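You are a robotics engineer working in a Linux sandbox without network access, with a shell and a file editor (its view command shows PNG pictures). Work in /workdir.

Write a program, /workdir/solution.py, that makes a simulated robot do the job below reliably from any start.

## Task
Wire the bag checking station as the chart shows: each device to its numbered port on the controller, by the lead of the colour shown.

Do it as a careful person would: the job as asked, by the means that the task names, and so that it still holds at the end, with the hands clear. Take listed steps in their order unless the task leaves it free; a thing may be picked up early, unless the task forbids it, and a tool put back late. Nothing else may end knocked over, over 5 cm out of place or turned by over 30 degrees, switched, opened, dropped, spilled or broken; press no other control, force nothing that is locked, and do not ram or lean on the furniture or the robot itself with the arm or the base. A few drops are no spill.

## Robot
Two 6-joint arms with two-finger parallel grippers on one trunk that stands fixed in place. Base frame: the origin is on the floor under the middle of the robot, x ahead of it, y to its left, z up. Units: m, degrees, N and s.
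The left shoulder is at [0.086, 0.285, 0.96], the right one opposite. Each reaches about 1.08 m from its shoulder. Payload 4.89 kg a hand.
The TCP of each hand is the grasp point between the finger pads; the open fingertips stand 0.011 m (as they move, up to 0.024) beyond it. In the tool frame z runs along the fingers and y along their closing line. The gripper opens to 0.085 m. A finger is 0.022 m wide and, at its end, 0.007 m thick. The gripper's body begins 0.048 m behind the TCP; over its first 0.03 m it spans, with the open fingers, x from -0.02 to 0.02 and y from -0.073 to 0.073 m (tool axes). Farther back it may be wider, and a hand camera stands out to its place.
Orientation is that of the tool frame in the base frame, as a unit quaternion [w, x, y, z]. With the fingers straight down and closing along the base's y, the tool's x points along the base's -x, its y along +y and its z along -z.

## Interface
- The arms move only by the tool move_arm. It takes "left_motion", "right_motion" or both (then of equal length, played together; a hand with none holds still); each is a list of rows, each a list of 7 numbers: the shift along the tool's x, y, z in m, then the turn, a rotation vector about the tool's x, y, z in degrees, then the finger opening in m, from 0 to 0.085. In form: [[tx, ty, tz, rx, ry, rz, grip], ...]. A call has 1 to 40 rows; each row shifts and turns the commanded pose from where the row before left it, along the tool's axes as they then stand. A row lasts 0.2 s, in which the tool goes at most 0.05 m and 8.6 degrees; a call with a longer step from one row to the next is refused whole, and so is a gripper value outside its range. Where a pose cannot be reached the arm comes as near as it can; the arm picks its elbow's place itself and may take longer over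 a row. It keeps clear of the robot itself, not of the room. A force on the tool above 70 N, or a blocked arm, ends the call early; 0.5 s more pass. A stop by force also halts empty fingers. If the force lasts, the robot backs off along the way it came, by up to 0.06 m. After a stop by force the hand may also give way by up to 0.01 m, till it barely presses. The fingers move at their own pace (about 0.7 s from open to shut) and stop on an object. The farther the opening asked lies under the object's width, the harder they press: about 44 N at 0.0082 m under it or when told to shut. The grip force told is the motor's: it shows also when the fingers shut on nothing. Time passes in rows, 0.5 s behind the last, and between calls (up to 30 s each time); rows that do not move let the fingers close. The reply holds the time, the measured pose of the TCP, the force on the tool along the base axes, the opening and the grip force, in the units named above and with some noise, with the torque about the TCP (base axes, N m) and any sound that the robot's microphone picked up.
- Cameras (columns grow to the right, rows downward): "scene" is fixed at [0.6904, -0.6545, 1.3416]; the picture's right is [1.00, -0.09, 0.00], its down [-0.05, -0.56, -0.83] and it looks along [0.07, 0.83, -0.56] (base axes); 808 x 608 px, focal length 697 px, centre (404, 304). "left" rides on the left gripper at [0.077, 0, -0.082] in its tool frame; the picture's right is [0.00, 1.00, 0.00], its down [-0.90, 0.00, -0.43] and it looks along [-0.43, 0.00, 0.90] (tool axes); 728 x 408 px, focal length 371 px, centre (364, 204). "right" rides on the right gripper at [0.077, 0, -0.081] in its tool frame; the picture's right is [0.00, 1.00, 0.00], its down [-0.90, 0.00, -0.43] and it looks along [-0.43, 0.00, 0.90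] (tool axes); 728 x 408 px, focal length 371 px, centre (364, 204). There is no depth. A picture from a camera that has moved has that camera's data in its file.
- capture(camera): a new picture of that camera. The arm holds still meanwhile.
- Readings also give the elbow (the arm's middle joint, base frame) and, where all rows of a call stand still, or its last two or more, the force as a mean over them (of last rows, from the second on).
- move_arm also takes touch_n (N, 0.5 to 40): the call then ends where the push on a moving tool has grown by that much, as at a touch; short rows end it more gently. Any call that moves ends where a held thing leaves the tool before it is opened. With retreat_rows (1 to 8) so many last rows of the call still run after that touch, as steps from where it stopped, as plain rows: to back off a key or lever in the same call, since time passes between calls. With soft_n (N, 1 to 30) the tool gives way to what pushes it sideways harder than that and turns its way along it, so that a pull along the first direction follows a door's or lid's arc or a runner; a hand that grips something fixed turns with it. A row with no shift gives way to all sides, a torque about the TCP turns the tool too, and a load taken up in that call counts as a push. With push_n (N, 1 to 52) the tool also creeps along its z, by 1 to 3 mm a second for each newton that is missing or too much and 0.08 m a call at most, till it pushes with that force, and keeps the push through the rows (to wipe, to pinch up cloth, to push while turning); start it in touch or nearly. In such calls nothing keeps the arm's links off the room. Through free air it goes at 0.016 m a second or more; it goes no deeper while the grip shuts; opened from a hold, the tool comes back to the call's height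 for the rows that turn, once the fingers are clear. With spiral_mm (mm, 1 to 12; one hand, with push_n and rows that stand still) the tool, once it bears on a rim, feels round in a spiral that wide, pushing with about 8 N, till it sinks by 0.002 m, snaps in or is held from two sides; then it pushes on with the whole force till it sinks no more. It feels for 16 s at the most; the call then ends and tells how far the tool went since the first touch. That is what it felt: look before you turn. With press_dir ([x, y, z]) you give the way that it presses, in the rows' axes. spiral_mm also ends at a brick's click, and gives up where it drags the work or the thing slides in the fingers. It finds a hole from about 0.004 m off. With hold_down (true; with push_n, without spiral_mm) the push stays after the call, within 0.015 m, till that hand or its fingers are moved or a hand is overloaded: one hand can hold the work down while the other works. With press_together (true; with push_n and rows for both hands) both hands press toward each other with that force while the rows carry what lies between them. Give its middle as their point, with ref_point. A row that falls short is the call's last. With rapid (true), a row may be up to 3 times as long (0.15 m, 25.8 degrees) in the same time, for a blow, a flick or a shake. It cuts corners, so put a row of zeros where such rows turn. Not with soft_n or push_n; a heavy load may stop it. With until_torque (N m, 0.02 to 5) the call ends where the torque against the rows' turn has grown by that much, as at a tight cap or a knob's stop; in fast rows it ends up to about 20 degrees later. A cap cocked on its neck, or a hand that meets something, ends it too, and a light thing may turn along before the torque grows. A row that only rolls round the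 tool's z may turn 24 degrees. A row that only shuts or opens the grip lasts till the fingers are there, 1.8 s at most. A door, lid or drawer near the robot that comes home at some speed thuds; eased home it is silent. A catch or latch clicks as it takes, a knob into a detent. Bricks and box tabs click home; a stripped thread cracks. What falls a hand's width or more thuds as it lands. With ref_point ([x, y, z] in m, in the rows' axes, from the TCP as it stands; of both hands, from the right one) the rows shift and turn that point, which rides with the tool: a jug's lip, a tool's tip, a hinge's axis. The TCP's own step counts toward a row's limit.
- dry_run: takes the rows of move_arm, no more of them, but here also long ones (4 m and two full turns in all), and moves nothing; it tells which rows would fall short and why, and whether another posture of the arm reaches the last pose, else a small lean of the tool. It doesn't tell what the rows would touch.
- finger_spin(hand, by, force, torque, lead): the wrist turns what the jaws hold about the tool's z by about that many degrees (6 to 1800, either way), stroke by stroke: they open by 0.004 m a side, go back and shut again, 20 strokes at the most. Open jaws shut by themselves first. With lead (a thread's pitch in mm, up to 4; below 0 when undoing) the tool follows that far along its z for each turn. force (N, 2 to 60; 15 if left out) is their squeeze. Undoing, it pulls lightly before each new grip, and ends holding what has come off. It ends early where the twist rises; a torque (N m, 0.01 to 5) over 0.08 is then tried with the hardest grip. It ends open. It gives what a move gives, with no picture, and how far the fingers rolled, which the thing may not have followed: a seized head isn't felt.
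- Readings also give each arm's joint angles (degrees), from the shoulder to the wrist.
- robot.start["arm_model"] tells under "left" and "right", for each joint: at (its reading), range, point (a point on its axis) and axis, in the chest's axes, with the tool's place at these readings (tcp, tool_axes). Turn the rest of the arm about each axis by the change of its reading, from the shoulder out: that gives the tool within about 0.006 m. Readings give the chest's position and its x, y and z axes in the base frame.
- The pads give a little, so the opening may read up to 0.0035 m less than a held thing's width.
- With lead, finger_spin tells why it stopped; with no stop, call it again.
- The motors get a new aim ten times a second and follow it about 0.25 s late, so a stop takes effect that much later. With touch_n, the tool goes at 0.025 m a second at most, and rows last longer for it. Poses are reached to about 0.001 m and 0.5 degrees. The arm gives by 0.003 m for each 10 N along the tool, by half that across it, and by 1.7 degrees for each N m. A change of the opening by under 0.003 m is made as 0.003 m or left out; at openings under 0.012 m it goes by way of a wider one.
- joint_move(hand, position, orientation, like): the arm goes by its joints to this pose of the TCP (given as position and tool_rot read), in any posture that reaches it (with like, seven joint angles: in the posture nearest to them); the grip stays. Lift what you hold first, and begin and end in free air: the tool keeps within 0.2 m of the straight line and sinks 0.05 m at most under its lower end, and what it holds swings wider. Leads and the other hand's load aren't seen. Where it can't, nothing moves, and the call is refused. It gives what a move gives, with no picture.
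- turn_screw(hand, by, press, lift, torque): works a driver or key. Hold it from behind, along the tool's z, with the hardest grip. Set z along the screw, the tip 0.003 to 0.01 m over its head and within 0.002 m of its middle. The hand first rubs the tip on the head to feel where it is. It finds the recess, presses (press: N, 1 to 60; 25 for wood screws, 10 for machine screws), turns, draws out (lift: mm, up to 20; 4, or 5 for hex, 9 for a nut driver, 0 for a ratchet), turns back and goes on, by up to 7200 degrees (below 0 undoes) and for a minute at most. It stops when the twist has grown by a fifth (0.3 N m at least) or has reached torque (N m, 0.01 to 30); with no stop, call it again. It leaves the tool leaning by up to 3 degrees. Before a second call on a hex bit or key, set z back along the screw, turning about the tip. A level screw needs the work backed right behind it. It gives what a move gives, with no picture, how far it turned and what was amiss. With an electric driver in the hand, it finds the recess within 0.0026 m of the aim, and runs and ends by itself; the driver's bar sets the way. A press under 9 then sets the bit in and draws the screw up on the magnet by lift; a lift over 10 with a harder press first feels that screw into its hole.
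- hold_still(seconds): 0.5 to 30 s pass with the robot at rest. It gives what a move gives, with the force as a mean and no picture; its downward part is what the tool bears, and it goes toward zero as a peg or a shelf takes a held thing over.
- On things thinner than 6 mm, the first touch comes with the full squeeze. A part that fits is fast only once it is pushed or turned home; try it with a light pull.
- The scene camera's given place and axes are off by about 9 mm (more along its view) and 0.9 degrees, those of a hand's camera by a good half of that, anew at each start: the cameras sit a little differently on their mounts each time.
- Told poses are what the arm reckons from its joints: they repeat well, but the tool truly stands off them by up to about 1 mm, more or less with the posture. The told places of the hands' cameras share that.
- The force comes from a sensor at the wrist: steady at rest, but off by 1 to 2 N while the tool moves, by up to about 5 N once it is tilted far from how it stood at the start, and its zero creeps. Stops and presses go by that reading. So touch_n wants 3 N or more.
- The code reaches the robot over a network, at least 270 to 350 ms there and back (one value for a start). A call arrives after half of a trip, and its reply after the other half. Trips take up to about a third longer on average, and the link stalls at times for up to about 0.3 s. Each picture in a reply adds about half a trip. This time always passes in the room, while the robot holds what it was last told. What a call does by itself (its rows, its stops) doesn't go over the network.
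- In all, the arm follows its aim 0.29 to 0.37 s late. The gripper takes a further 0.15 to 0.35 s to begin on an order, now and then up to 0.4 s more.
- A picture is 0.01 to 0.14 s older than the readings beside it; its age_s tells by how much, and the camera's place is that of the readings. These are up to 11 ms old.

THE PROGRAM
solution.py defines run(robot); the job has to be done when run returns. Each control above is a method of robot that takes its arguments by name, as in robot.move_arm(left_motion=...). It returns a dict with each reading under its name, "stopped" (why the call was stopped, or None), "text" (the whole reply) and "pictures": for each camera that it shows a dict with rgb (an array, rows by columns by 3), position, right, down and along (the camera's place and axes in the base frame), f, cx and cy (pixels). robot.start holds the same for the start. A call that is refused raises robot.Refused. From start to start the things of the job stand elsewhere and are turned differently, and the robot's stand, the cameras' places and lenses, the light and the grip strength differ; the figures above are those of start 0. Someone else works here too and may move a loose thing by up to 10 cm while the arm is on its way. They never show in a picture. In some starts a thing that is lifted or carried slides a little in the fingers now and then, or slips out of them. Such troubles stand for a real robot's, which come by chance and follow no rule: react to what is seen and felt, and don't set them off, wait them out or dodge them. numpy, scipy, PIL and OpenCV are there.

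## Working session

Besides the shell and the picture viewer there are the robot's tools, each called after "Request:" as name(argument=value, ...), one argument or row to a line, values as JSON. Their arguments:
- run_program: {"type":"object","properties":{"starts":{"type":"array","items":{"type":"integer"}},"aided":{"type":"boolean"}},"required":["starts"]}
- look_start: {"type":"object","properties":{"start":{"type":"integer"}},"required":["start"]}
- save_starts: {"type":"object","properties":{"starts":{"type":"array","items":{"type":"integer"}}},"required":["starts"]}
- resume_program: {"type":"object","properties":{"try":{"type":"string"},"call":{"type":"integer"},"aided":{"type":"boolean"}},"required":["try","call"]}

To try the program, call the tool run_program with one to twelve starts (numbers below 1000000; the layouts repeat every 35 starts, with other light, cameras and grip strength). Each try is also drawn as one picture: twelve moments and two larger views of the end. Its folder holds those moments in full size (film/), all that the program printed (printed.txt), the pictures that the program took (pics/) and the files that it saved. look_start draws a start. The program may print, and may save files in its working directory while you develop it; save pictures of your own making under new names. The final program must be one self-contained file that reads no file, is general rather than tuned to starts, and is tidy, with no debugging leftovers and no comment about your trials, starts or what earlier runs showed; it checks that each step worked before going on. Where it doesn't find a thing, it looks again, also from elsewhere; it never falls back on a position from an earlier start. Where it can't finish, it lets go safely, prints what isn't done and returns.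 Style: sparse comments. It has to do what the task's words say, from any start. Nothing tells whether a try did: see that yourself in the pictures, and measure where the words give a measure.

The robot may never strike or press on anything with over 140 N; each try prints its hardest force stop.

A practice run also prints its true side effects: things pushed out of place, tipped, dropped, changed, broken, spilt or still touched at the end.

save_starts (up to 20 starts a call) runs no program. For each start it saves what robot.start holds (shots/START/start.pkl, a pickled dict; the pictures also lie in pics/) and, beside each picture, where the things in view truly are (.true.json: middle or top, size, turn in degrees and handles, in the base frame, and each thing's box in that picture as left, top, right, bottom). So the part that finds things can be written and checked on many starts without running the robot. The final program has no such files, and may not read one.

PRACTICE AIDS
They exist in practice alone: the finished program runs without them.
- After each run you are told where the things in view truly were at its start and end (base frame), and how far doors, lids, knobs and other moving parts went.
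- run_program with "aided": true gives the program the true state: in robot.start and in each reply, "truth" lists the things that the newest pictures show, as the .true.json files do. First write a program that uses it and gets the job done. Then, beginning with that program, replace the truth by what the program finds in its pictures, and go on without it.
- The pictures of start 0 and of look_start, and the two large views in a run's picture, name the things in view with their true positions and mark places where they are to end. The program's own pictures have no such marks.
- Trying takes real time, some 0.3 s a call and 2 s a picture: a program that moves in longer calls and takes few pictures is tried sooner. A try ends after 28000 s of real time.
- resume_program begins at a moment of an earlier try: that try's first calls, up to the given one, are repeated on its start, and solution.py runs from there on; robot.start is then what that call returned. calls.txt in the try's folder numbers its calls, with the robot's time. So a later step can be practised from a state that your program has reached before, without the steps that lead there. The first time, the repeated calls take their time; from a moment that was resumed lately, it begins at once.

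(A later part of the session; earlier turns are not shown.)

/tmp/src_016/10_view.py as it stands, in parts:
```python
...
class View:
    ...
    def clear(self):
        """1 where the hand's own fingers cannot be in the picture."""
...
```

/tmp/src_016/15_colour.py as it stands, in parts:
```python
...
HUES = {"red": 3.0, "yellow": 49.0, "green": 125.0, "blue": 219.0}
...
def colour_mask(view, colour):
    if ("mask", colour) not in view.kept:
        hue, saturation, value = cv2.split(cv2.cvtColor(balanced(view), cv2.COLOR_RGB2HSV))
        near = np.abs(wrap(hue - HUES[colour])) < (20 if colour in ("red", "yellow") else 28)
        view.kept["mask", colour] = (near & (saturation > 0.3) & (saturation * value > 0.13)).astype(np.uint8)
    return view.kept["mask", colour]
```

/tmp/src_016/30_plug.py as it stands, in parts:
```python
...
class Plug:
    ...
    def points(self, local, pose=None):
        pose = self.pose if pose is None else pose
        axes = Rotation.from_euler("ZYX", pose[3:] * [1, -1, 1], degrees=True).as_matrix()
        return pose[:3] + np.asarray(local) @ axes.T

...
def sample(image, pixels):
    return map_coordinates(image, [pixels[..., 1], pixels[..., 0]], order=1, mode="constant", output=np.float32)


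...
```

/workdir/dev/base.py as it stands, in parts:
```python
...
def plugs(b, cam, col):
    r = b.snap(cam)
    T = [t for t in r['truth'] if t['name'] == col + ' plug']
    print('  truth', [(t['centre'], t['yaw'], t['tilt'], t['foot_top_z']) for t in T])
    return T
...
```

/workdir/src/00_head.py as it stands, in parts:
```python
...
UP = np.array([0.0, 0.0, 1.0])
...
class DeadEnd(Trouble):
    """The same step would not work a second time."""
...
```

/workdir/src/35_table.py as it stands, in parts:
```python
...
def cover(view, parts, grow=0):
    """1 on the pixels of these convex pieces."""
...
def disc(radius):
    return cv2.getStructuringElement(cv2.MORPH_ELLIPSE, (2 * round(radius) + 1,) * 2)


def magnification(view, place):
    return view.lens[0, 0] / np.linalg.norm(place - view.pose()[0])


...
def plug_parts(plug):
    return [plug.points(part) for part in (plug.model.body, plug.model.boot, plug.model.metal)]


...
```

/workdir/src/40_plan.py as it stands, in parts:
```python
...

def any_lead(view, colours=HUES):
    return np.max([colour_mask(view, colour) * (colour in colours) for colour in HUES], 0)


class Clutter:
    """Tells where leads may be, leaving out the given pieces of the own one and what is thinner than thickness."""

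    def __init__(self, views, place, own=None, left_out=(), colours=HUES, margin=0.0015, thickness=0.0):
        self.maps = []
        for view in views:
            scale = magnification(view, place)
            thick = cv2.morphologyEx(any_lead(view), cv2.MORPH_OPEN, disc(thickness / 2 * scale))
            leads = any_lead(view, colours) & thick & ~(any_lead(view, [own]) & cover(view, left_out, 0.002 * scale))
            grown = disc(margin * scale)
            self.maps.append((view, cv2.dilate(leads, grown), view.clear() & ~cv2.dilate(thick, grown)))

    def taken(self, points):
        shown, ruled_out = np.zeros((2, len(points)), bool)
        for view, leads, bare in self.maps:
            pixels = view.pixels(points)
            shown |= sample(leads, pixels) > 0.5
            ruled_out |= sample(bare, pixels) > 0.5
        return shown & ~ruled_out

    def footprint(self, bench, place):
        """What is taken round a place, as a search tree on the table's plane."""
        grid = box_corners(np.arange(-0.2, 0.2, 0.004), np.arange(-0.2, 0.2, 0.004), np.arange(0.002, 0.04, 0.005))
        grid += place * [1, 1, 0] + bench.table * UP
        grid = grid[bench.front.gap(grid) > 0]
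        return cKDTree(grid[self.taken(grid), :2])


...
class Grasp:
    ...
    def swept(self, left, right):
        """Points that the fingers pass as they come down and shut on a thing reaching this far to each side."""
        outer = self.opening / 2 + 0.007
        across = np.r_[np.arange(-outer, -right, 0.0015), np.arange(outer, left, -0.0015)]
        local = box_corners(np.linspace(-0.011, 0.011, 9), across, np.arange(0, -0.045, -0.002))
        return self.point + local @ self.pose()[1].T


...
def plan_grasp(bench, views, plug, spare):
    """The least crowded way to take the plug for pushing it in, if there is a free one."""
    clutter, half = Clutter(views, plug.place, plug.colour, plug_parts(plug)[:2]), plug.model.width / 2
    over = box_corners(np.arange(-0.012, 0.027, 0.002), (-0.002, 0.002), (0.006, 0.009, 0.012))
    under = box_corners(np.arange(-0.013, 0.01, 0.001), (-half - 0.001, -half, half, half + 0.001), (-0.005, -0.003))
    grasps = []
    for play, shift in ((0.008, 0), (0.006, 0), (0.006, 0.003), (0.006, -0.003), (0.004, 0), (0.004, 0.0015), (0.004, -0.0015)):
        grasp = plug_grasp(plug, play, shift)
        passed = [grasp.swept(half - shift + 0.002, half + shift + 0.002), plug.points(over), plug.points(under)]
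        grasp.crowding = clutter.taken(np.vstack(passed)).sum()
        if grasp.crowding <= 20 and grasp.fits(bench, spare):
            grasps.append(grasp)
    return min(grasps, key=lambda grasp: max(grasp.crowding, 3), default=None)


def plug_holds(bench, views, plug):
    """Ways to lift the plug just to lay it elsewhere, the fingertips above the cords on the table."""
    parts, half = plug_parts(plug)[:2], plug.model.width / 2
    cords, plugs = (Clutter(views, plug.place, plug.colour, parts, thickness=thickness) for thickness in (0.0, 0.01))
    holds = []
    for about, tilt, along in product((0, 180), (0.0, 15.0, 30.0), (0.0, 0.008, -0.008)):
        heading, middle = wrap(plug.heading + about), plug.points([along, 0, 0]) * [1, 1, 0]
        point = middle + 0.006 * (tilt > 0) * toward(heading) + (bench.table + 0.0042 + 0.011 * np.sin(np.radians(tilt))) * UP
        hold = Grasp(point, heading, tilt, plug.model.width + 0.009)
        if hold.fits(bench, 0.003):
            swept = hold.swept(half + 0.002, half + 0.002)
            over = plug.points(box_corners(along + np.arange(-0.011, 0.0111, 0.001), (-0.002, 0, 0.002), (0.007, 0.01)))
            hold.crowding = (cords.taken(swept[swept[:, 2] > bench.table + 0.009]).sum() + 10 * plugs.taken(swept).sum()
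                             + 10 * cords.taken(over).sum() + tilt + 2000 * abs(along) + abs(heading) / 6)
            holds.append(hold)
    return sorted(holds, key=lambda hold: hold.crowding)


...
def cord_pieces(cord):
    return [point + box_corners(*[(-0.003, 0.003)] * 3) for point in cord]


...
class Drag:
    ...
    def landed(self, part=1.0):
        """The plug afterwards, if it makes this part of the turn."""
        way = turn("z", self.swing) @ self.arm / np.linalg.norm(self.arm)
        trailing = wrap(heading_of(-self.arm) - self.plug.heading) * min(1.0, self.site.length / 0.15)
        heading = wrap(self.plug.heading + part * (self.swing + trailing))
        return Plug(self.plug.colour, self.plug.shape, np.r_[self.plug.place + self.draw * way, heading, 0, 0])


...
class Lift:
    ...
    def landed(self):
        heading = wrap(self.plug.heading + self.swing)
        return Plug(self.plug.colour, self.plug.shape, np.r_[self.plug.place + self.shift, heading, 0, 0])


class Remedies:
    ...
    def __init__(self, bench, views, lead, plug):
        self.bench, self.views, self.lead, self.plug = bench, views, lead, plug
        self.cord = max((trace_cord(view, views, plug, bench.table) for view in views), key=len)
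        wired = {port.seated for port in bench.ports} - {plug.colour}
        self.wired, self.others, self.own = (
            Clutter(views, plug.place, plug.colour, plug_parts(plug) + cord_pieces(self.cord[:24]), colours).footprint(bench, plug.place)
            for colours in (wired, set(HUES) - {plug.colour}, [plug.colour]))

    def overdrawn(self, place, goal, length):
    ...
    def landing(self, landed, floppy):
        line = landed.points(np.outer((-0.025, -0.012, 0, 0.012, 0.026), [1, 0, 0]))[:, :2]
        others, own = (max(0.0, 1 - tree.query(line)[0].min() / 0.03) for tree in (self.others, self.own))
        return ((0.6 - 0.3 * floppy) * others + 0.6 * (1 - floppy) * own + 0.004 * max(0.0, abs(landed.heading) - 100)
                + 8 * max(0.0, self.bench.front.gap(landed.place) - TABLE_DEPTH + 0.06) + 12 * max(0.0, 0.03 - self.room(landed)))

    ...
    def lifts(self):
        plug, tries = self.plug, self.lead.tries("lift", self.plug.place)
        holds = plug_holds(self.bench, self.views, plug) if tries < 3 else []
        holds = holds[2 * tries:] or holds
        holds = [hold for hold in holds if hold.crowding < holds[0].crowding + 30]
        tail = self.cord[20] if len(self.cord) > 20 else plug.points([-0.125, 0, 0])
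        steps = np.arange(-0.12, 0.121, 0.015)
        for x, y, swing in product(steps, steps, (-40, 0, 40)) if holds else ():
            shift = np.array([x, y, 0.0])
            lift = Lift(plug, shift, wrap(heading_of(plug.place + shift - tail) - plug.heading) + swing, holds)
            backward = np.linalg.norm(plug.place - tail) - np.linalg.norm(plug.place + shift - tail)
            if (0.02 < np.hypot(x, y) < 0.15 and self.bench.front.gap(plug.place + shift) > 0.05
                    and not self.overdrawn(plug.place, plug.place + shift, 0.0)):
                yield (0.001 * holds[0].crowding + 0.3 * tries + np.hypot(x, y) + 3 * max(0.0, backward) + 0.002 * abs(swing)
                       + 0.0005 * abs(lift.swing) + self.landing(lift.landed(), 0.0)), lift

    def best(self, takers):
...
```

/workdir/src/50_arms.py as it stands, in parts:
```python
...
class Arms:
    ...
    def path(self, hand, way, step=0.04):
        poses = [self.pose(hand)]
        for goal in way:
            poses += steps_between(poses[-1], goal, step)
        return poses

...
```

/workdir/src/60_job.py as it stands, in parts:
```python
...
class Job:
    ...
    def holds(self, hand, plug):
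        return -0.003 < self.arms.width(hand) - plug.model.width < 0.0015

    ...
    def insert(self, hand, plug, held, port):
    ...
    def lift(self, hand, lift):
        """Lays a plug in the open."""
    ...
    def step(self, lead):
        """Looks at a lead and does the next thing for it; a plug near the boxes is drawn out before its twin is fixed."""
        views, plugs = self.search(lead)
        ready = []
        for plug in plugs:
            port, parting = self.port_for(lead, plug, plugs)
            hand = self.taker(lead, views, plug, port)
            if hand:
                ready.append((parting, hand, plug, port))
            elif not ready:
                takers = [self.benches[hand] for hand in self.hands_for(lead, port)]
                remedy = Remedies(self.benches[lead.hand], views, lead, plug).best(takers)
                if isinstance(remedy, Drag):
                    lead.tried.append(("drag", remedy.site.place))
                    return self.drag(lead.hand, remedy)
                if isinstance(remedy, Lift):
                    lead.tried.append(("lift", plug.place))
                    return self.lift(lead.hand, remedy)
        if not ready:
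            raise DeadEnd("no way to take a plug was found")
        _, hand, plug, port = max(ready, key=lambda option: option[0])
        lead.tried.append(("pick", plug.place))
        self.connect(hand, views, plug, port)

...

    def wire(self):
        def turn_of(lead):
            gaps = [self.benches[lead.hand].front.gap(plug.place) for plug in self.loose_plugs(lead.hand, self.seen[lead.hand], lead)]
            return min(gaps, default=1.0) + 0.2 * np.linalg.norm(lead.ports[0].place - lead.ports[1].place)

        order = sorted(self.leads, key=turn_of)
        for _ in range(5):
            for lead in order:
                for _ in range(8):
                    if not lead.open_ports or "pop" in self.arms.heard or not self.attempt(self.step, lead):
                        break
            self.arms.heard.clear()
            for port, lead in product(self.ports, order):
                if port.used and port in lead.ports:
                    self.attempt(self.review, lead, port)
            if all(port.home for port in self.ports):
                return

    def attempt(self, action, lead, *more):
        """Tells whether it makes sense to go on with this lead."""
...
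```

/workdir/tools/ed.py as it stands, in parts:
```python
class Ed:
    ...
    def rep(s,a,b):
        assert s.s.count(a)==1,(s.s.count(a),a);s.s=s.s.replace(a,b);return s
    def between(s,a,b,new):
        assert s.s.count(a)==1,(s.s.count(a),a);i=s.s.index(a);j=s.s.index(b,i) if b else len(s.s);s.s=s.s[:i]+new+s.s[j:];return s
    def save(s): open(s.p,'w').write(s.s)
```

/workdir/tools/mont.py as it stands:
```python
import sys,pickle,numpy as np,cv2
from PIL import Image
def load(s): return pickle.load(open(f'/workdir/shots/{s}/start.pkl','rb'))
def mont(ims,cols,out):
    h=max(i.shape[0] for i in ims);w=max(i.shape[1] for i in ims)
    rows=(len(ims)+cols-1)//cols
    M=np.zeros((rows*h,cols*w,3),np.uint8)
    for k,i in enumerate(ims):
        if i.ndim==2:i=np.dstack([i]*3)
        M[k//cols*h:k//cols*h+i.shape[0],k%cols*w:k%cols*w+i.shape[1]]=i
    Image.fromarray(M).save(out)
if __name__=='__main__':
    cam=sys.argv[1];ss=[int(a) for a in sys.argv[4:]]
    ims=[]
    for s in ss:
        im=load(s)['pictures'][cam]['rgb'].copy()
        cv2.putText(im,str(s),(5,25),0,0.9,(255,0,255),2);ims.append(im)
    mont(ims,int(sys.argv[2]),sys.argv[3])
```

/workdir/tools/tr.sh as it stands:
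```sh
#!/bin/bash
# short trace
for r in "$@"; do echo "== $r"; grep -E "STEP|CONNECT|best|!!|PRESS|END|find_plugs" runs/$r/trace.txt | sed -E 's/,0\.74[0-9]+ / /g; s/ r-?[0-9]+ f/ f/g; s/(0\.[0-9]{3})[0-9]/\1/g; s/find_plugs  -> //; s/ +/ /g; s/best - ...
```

```bash
cd /workdir; cat tools/ed.py tools/load.py; ls runs | tail -30; cat tools/t_steps.py
```

```text
class Ed:
    def __init__(s,p): s.p='/workdir/'+p;s.s=open(s.p).read()
    def rep(s,a,b):
        assert s.s.count(a)==1,(s.s.count(a),a);s.s=s.s.replace(a,b);return s
    def between(s,a,b,new):
        assert s.s.count(a)==1,(s.s.count(a),a);i=s.s.index(a);j=s.s.index(b,i) if b else len(s.s);s.s=s.s[:i]+new+s.s[j:];return s
    def save(s): open(s.p,'w').write(s.s)
import glob,pickle,sys,time
sys.path.insert(0,'/workdir/tools')
from mont import mont
import os
for f in sorted(glob.glob('/workdir/src/*.py')): exec(compile(open(f).read(),f,'exec'))
def survey(run):
    L=pickle.load(open(f'/workdir/runs/{run}/log.pkl','rb'));mounts={h:np.zeros(6) for h in HANDS};V={}
    for e in L:
        v=View(e['reply']['pictures'][e['cam']],e['cam'],mounts,e['pose'],.085);v.truth=e['reply'].get('truth');V[e['cam'],e['tag']]=v
    return V,mounts
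np.set_printoptions(suppress=True,linewidth=160,precision=4)
def calibrated(s):
    V,M=survey(f'008_start{s}');m,fr=pickle.load(open('/workdir/view/cal.pkl','rb'))[s];M.update(m)
    return V,{h:Front(*fr[h]) for h in fr}

from PIL import Image
SH={'red':'round','yellow':'round','green':'square','blue':'square'}
class Run:
    def __init__(s,run):
        s.dir=f'/workdir/runs/{run}';s.log=pickle.load(open(s.dir+'/log.pkl','rb'));s.i=0;s.start=s.log[0][2];s.Refused=RuntimeError
        s.files={int(os.path.basename(f).split('_')[0]):f for f in glob.glob(s.dir+'/pics/*.png') if not os.path.basename(f).startswith('000')}
        caps=[i for i,e in enumerate(s.log) if e[0]=='capture'];s.files=dict(zip(caps,[s.files[k] for k in sorted(s.files)]))
    def reply(s,i):
        name,kw,r=s.log[i];r=dict(r)
        if name=='capture': r['pictures']={kw['camera']:dict(r['pictures'][kw['camera']],rgb=np.array(Image.open(s.files[i]).convert('RGB')))}
        return r
    def __getattr__(s,name):
        if name not in ('move_arm','capture','dry_run','hold_still','joint_move'): raise AttributeError(name)
        def call(**kw):
            s.i+=1;assert s.log[s.i][0]==name,(s.i,name,s.log[s.i][0]);return s.reply(s.i)
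        return call
    def setup(s):
        f=s.dir+'/state.pkl'
        if not os.path.exists(f):
            j=Job(s);j.survey()
            pickle.dump((j.arms.mounts,{h:(b.front.point,b.front.heading,b.table) for h,b in j.benches.items()},[(p.place,p.shape,p.on_controller) for p in j.ports]),open(f,'wb'))
        s.mounts,B,P=pickle.load(open(f,'rb'));s.ports=[Port(*p) for p in P];s.benches={h:Bench(Front(*b[:2]),b[2],s.ports,*([Linkage(s.start,h)] if 'Linkage' in globals() else [])) for h,b in B.items()};return s
    def view(s,i):
        h=s.log[i][1]['camera'];r=next(e[2] for e in s.log[i::-1] if h+'_position' in e[2] and e[0]!='dry_run')
        v=View(s.reply(i)['pictures'][h],h,s.mounts,(np.array(r[h+'_position']),Rotation.from_quat(np.roll(r[h+'_tool_rot'],-1)).as_matrix()),r[h+'_gripper_width']);v.truth=s.log[i][2].get('truth');v.n=i;return v
    def before(s,i,n=2): return [s.view(k) for k in [k for k in s.files if k<=i][-n:]]
def top(v,z=.742):
    return np.ascontiguousarray(v.flatten(v.rgb,np.array([.92,.65,z]),np.array([0,-.001,0]),np.array([-.001,0,0]),(1050,360)))
def px(p): p=np.asarray(p);return np.stack([(.65-p[...,1])*1e3,(.92-p[...,0])*1e3],-1).round().astype(np.int32)
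def dplug(im,p,c): cv2.polylines(im,[cv2.convexHull(px(p.points(p.model.body)))],True,c,1);cv2.line(im,tuple(px(p.place)),tuple(px(p.tip())),c,1)
def dgrasp(im,g,c):
    R=g.pose()[1]
    for s in (-1,1): cv2.polylines(im,[cv2.convexHull(px(g.point+box_corners((-.011,.011),(s*g.opening/2,s*(g.opening/2+.007)),(0,))@R.T))],True,c,1)
def crop(im,h): return im[:,:680] if h=='left' else im[:,370:]
def label(im,t): im=np.ascontiguousarray(im);cv2.putText(im,t,(5,im.shape[0]-8),0,.55,(255,0,255),2);return im
015_start0
015_start1
015_start10
015_start6
015_start8
015_start9
016_start0
016_start1
016_start6
016_start9
017_start1
018_start1
019_start1
020_start1
021_start39
021_start41
021_start49
021_start50
021_start54
021_start55
021_start57
021_start59
021_start62
021_start64
021_start66
021_start67
022_start54
023_start54
024_start66
025_start66
# overview pictures (flattened) at each step of a run: t_steps.py run [from] [to]
exec(open('/workdir/tools/load.py').read())
import re
ims=[]
for arg in sys.argv[1:]:
    run,*ab=arg.split(':');a,b=(list(map(int,ab))+[0,9999])[:2] if len(ab)!=1 else (int(ab[0]),9999)
    R=Run(run).setup();L=open(R.dir+'/trace.txt').read().split('\n');last=None
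    for i,l in enumerate(L):
        if 'find_plugs' in l and i and not ('LEADS' in ' '.join(L[max(0,i-4):i]) and 'STEP' not in ' '.join(L[max(0,i-2):i])):
            n=int(l.split()[0])
            key=re.sub(r'(0\.\d\d)\d\d|h\S+ p\S+ r\S+ f\S+',r'\1',l[4:])
            if not a<=n<=b or key==last: continue
            last=key;v=R.before(n,3)[1];im=top(v);t=''
            for m in re.finditer(r'\w\(([-.\d]+),([-.\d]+),([-.\d]+) h(\S+)',l): dplug(im,Plug('red','round',np.array([*map(float,m.groups()),0,0])),(255,255,255))
            for m in L[i+1:i+12]:
                if 'STEP' in m: break
                if ' best ' in m and 'G(' in m:
                    g=re.search(r'G\(([-.\d]+),([-.\d]+) h(\S+) t(\S+)',m);x,y,h,ti=map(float,g.groups());dgrasp(im,Grasp(np.array([x,y,.74]),h,ti,.016),(255,255,0))
                    q=re.search(r'-> \w\(([-.\d]+),([-.\d]+),([-.\d]+) h(\S+)',m);dplug(im,Plug('red','round',np.array([*map(float,q.groups()),0,0])),(255,128,0));t=' '.join(re.search(r'(swing\S+) (draw\S+)',m).groups());break
                if 'CONNECT' in m: g=re.search(r'\w\(([-.\d]+),([-.\d]+),([-.\d]+) h(\S+)',m);x,y,z,h=map(float,g.groups());dgrasp(im,Grasp(np.array([x,y,.74]),h,20,.03),(0,0,0));t=m.split()[2]+' '+m.split()[-1];break
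            ims.append(label(cv2.resize(crop(im,v.hand),None,fx=.7,fy=.7,interpolation=cv2.INTER_AREA),f'{run[-2:]}:{n} {t}'))
mont(ims,3,'/workdir/view/a.png')
```

```bash
cd /workdir; python - <<'E'
import sys; sys.path.insert(0,'tools')
from ed import Ed
e=Ed('src/40_plan.py')
e.between('def any_lead(view','    def footprint(','''class Clutter:
    """Tells where leads may be, leaving out the given pieces of the own one and what is thinner than thickness."""

    def __init__(self, views, place, own=None, left_out=(), colours=HUES, margin=0.0015, thickness=0.0):
        self.maps = []
        for view in views:
            scale = magnification(view, place)
            masks = {colour: cv2.morphologyEx(colour_mask(view, colour), cv2.MORPH_OPEN, disc(thickness / 2 * scale)) for colour in HUES}
            skipped, grown = cover(view, left_out, 0.002 * scale), disc(margin * scale)
            leads = np.max([mask * (colour in colours) & ~(skipped * (colour == own)) for colour, mask in masks.items()], 0)
            self.maps.append((view, cv2.dilate(leads, grown), view.clear() & ~cv2.dilate(np.max(list(masks.values()), 0), grown)))

    def taken(self, points, exposed=False):
        """Exposed points cannot be hidden by other leads, so every view has to show a lead there."""
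        shown, ruled_out = np.zeros((2, len(points)), bool)
        for view, leads, bare in self.maps:
            pixels = view.pixels(points)
            shown |= sample(leads, pixels) > 0.5
            ruled_out |= sample(view.clear() & ~leads if exposed else bare, pixels) > 0.5
        return shown & ~ruled_out

''')
e.rep('''        passed = [grasp.swept(half - shift + 0.002, half + shift + 0.002), plug.points(over), plug.points(under)]
        grasp.crowding = clutter.taken(np.vstack(passed)).sum()
''','''        passed = [grasp.swept(half - shift + 0.002, half + shift + 0.002), plug.points(under)]
        grasp.crowding = clutter.taken(np.vstack(passed)).sum() + clutter.taken(plug.points(over), exposed=True).sum()
''')
e.rep('10 * cords.taken(over).sum()','10 * cords.taken(over, exposed=True).sum()')
e.rep('product((0, 180), (0.0, 15.0, 30.0), (0.0, 0.008, -0.008))','product((0, 180), (0.0, 15.0, 30.0, 45.0), (0.0, 0.008, -0.008))')
e.rep('''        wired = {port.seated for port in bench.ports} - {plug.colour}
        self.wired, self.others, self.own = (
            Clutter(views, plug.place, plug.colour, plug_parts(plug) + cord_pieces(self.cord[:24]), colours).footprint(bench, plug.place)
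            for colours in (wired, set(HUES) - {plug.colour}, [plug.colour]))
''','''        wired, parts = {port.seated for port in bench.ports} - {plug.colour}, plug_parts(plug) + cord_pieces(self.cord[:24])
        self.wired, self.others, self.own, self.plugs = (
            Clutter(views, plug.place, plug.colour, parts, colours, thickness=thickness).footprint(bench, plug.place)
            for colours, thickness in ((wired, 0.0), (set(HUES) - {plug.colour}, 0.0), ([plug.colour], 0.0), (HUES, 0.01)))
''')
e.rep('''                yield (0.001 * holds[0].crowding + 0.3 * tries + np.hypot(x, y) + 3 * max(0.0, backward) + 0.002 * abs(swing)
                       + 0.0005 * abs(lift.swing) + self.landing(lift.landed(), 0.0)), lift
''','''                buries = self.plugs.query(np.linspace(tail, plug.place + shift, 20)[8:, :2])[0].min() < 0.008
                yield (0.001 * holds[0].crowding + 0.3 * tries + np.hypot(x, y) + 3 * max(0.0, backward) + 0.002 * abs(swing)
                       + 0.0005 * abs(lift.swing) + 0.2 * buries + self.landing(lift.landed(), 0.0)), lift
''')
e.save()
E
tools/tr.sh 021_start54 021_start67 | head -70
```

```text
== 021_start54
 43 b(0.807,0.182 h-87 p-4 f0.89) b(0.855,0.182 h-86 p-6 f0.89) 
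 43 y(0.694,0.091 h109 p2 f0.97) y(0.648,0.105 h107 p-3 f0.95) 
 43 r(0.791,0.306 h-110 p3 f0.91) r(0.836,0.291 h-110 p1 f0.88) 
 43 g(0.748,0.111 h92 p2 f0.95) g(0.799,0.112 h90 p1 f0.93) 
 50 b(0.808,0.181 h-89 p0 f0.90) b(0.855,0.182 h-88 p-3 f0.88) 
 50 CONNECT left b(0.808,0.181 h-89 p0 f0.90) P(0.233,0.778)
 72 b(0.856,0.181 h-88 p-3 f0.86) 
 72 !! step no way to take a plug was found
 79 g(0.748,0.111 h92 p1 f0.95) g(0.799,0.112 h89 p0 f0.91) 
 79 CONNECT right g(0.799,0.112 h89 p0 f0.91) P(-0.044,0.777)
100 g(0.754,0.034 h85 p2 f0.94) 
100 CONNECT right g(0.754,0.034 h85 p2 f0.94) P(0.083,0.778)
122 r(0.831,0.287 h-94 p-0 f0.90) r(0.787,0.303 h-107 p3 f0.62) 
136 r(0.759,0.339 h-73 p4 f0.77) r(0.780,0.331 h-81 p-0 f0.66) 
150 r(0.757,0.340 h-75 p3 f0.96) r(0.785,0.418 h-99 p2 f0.92) 
150 CONNECT left r(0.757,0.340 h-75 p3 f0.96) P(0.133,0.778)
171 r(0.837,0.402 h15 p-3 f0.92) 
171 CONNECT left r(0.837,0.402 h15 p-3 f0.92) P(0.503,0.778)
192 y(0.649,0.104 h106 p-3 f0.95) y(0.695,0.092 h108 p-0 f0.95) 
192 CONNECT right y(0.695,0.092 h108 p-0 f0.95) P(-0.184,0.778)
213 y(0.660,0.020 h78 p-0 f0.73) 
213 CONNECT left y(0.660,0.020 h78 p-0 f0.73) P(0.183,0.778)
221 !! pick the fingers did not get the plug
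230 y(0.679,-0.016 h58 p-1 f0.66) 
230 CONNECT left y(0.679,-0.016 h58 p-1 f0.66) P(0.183,0.778)
272 b(0.859,0.195 h-29 p-1 f0.78) 
286 b(0.836,0.250 h-44 p-4 f0.74) 
286 CONNECT left b(0.836,0.250 h-44 p-4 f0.74) P(0.363,0.778)
290 !! pick the fingers came down on something
297 b(0.847,0.248 h-41 p-3 f0.73) 
311 b(0.862,0.283 h-22 p-3 f0.91) 
325 b(0.847,0.294 h-24 p-5 f0.94) 
325 CONNECT left b(0.847,0.294 h-24 p-5 f0.94) P(0.363,0.778)
340 PRESS_HOME left b(0.847,0.294 h-24 p-5 f0.94) P(0.363,0.778)
356 PRESS_HOME left b(0.872,0.363,0.778 h-0 p0 f0.00) P(0.363,0.778)
369 PRESS_HOME left b(0.872,0.363,0.778 h-0 p0 f0.00) P(0.363,0.778)
383 PRESS_HOME left b(0.872,0.363,0.778 h-0 p0 f0.00) P(0.363,0.778)
411 END t 821.2 cpu 24.9
== 021_start67
 43 b(0.719,0.209 h-94 p-5 f0.92) b(0.767,0.204 h-95 p2 f0.89) 
 43 y(0.689,0.114 h106 p-5 f0.95) y(0.643,0.100 h107 p-4 f0.91) 
 43 r(0.856,0.236 h-125 p1 f0.96) r(0.816,0.265 h-125 p4 f0.94) 
 43 g(0.851,0.032 h106 p1 f0.95) g(0.805,0.019 h106 p-1 f0.94) 
 49 g(0.805,0.019 h106 p-1 f0.93) g(0.851,0.032 h106 p0 f0.93) 
 63 g(0.796,-0.084 h73 p-2 f0.92) g(0.757,-0.077 h69 p-1 f0.79) 
 63 CONNECT right g(0.757,-0.077 h69 p-1 f0.79) P(0.084,0.776)
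 85 g(0.848,-0.127 h-31 p-2 f0.81) 
 85 CONNECT right g(0.848,-0.127 h-31 p-2 f0.81) P(-0.045,0.778)
 87 !! pick there is no room to take the plug
 94 g(0.848,-0.128 h-31 p-3 f0.79) 
 94 CONNECT right g(0.848,-0.128 h-31 p-3 f0.79) P(-0.045,0.778)
 96 !! pick there is no room to take the plug
103 g(0.847,-0.128 h-31 p-3 f0.77) 
117 g(0.821,-0.114 h-34 p-5 f0.78) 
117 CONNECT right g(0.821,-0.114 h-34 p-5 f0.78) P(-0.045,0.778)
140 r(0.856,0.236 h-126 p1 f0.95) r(0.816,0.265 h-125 p4 f0.94) 
140 !! step no way to take a plug was found
146 b(0.719,0.209 h-95 p2 f0.89) b(0.767,0.204 h-96 p4 f0.88) 
146 CONNECT left b(0.767,0.204 h-96 p4 f0.88) P(0.364,0.776)
166 b(0.718,0.228 h-62 p8 f0.90) 
166 CONNECT left b(0.718,0.228 h-62 p8 f0.90) P(0.234,0.776)
188 y(0.682,0.129 h107 p-7 f0.93) y(0.636,0.124 h107 p-6 f0.90) 
188 CONNECT right y(0.682,0.129 h107 p-7 f0.93) P(-0.185,0.778)
209 y(0.662,-0.011 h77 p-1 f0.82) 
209 CONNECT left y(0.662,-0.011 h77 p-1 f0.82) P(0.184,0.776)
225 PRESS_HOME left y(0.662,-0.011 h77 p-1 f0.82) P(0.184,0.776)
258 r(0.818,0.269 h-125 p5 f0.93) r(0.856,0.236 h-126 p2 f0.58) 
258 !! step no way to take a plug was found
282 r(0.818,0.269 h-125 p6 f0.94) r(0.857,0.236 h-126 p2 f0.58) 
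```

```bash
cd /workdir; python tools/t_plan.py 021_start54:50:blue 021_start54:72:blue:2 021_start67:140:red:56 021_start67:258:red:123567 021_start66:94:red 021_start66:140:red 2>&1 | tail
```

```text
021_start54:50:blue grasp None drag 9.00 lift 9.00 None 1.0
021_start54:72:blue:2 grasp None drag 9.00 lift 9.00 None 0.9
021_start67:140:red:56 grasp None drag 9.00 lift 0.45 ('Lift', 54, 45.0, 54, 26) 1.1
021_start67:258:red:123567 grasp None drag 9.00 lift 9.00 None 1.0
021_start66:94:red grasp None drag 0.49 lift 0.26 ('Lift', 53, 30.0, 39, 45) 1.3
021_start66:140:red grasp None drag 9.00 lift 9.00 None 0.7
```

View /workdir/view/a.png

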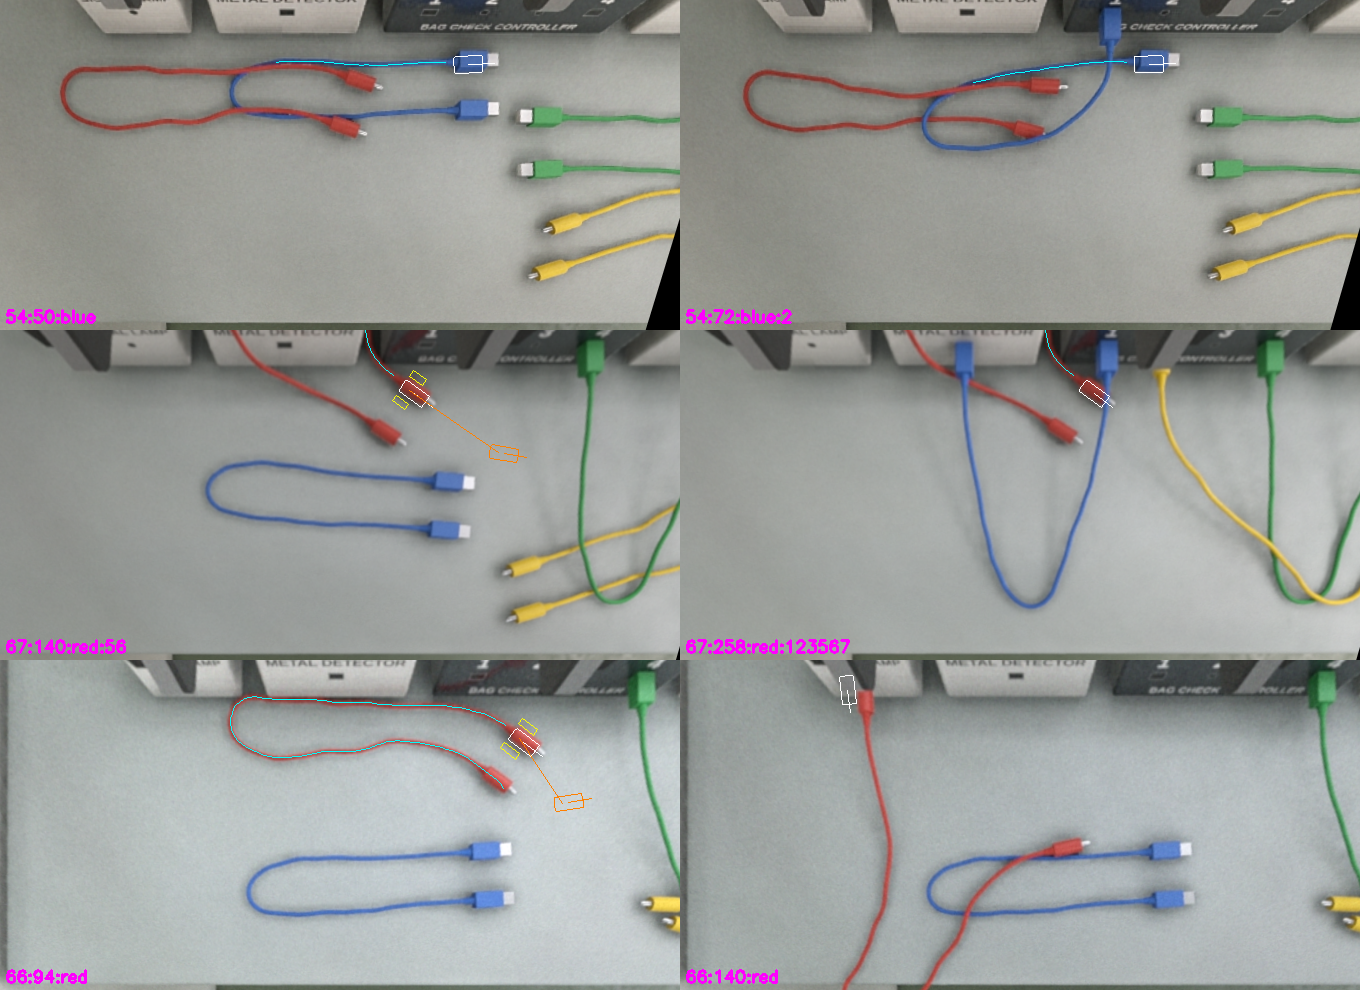

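```bash
cd /workdir; python - <<'E'
import sys; sys.path.insert(0,'tools')
from ed import Ed
e=Ed('src/40_plan.py')
e.rep('''"""Ways to lift the plug just to lay it elsewhere, the fingertips above the cords on the table."""''','''"""Ways to lift the plug just to lay it elsewhere; the fingertips stay above any cord beside it."""''')
e.rep("(bench.table + 0.0042 + 0.011 * np.sin(np.radians(tilt))) * UP\n        hold","(bench.table + 0.0015 + 0.011 * np.sin(np.radians(tilt))) * UP\n        hold")
e.rep('''            swept = hold.swept(half + 0.002, half + 0.002)
''','''            hold.point += 0.0027 * UP * (cords.taken(hold.swept(half + 0.001, half + 0.001)).sum() > 20)
            swept = hold.swept(half + 0.002, half + 0.002)
''')
e.save()
e=Ed('src/60_job.py')
e.rep('''                    return self.lift(lead.hand, remedy)
''','''                    return self.lift(lead.hand, remedy)
                if not lead.tried:
                    lead.tried.append(("wait", plug.place))
                    raise DeadEnd("a plug is hemmed in, so another lead goes first")
''')
e.between('''        for _ in range(5):
            for lead in order:''','''            self.arms.heard.clear()''','''        for _ in range(5):
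            waiting = {}
            for lead in order:
                self.work_on(lead)
                if lead.hand in waiting:
                    self.work_on(waiting[lead.hand])
                waiting[lead.hand] = lead
''')
e.rep('''    def wire(self):
''','''    def work_on(self, lead):
        for _ in range(8):
            if not lead.open_ports or "pop" in self.arms.heard or not self.attempt(self.step, lead):
                return

    def wire(self):
''')
e.save()
E
python tools/t_plan.py 021_start67:140:red:56 021_start66:94:red 021_start66:140:red:056; tools/build.sh dev/hook.py
```

```text
021_start67:140:red:56 grasp None drag 9.00 lift 0.45 ('Lift', 54, 45.0, 54, 26) 1.1
021_start66:94:red grasp None drag 0.49 lift 0.26 ('Lift', 53, 30.0, 39, 45) 1.2
021_start66:140:red:056 grasp None drag 0.38 lift 0.61 ('Drag', -43, 0.0, 0, 0) 1.3
1759 solution.py
```

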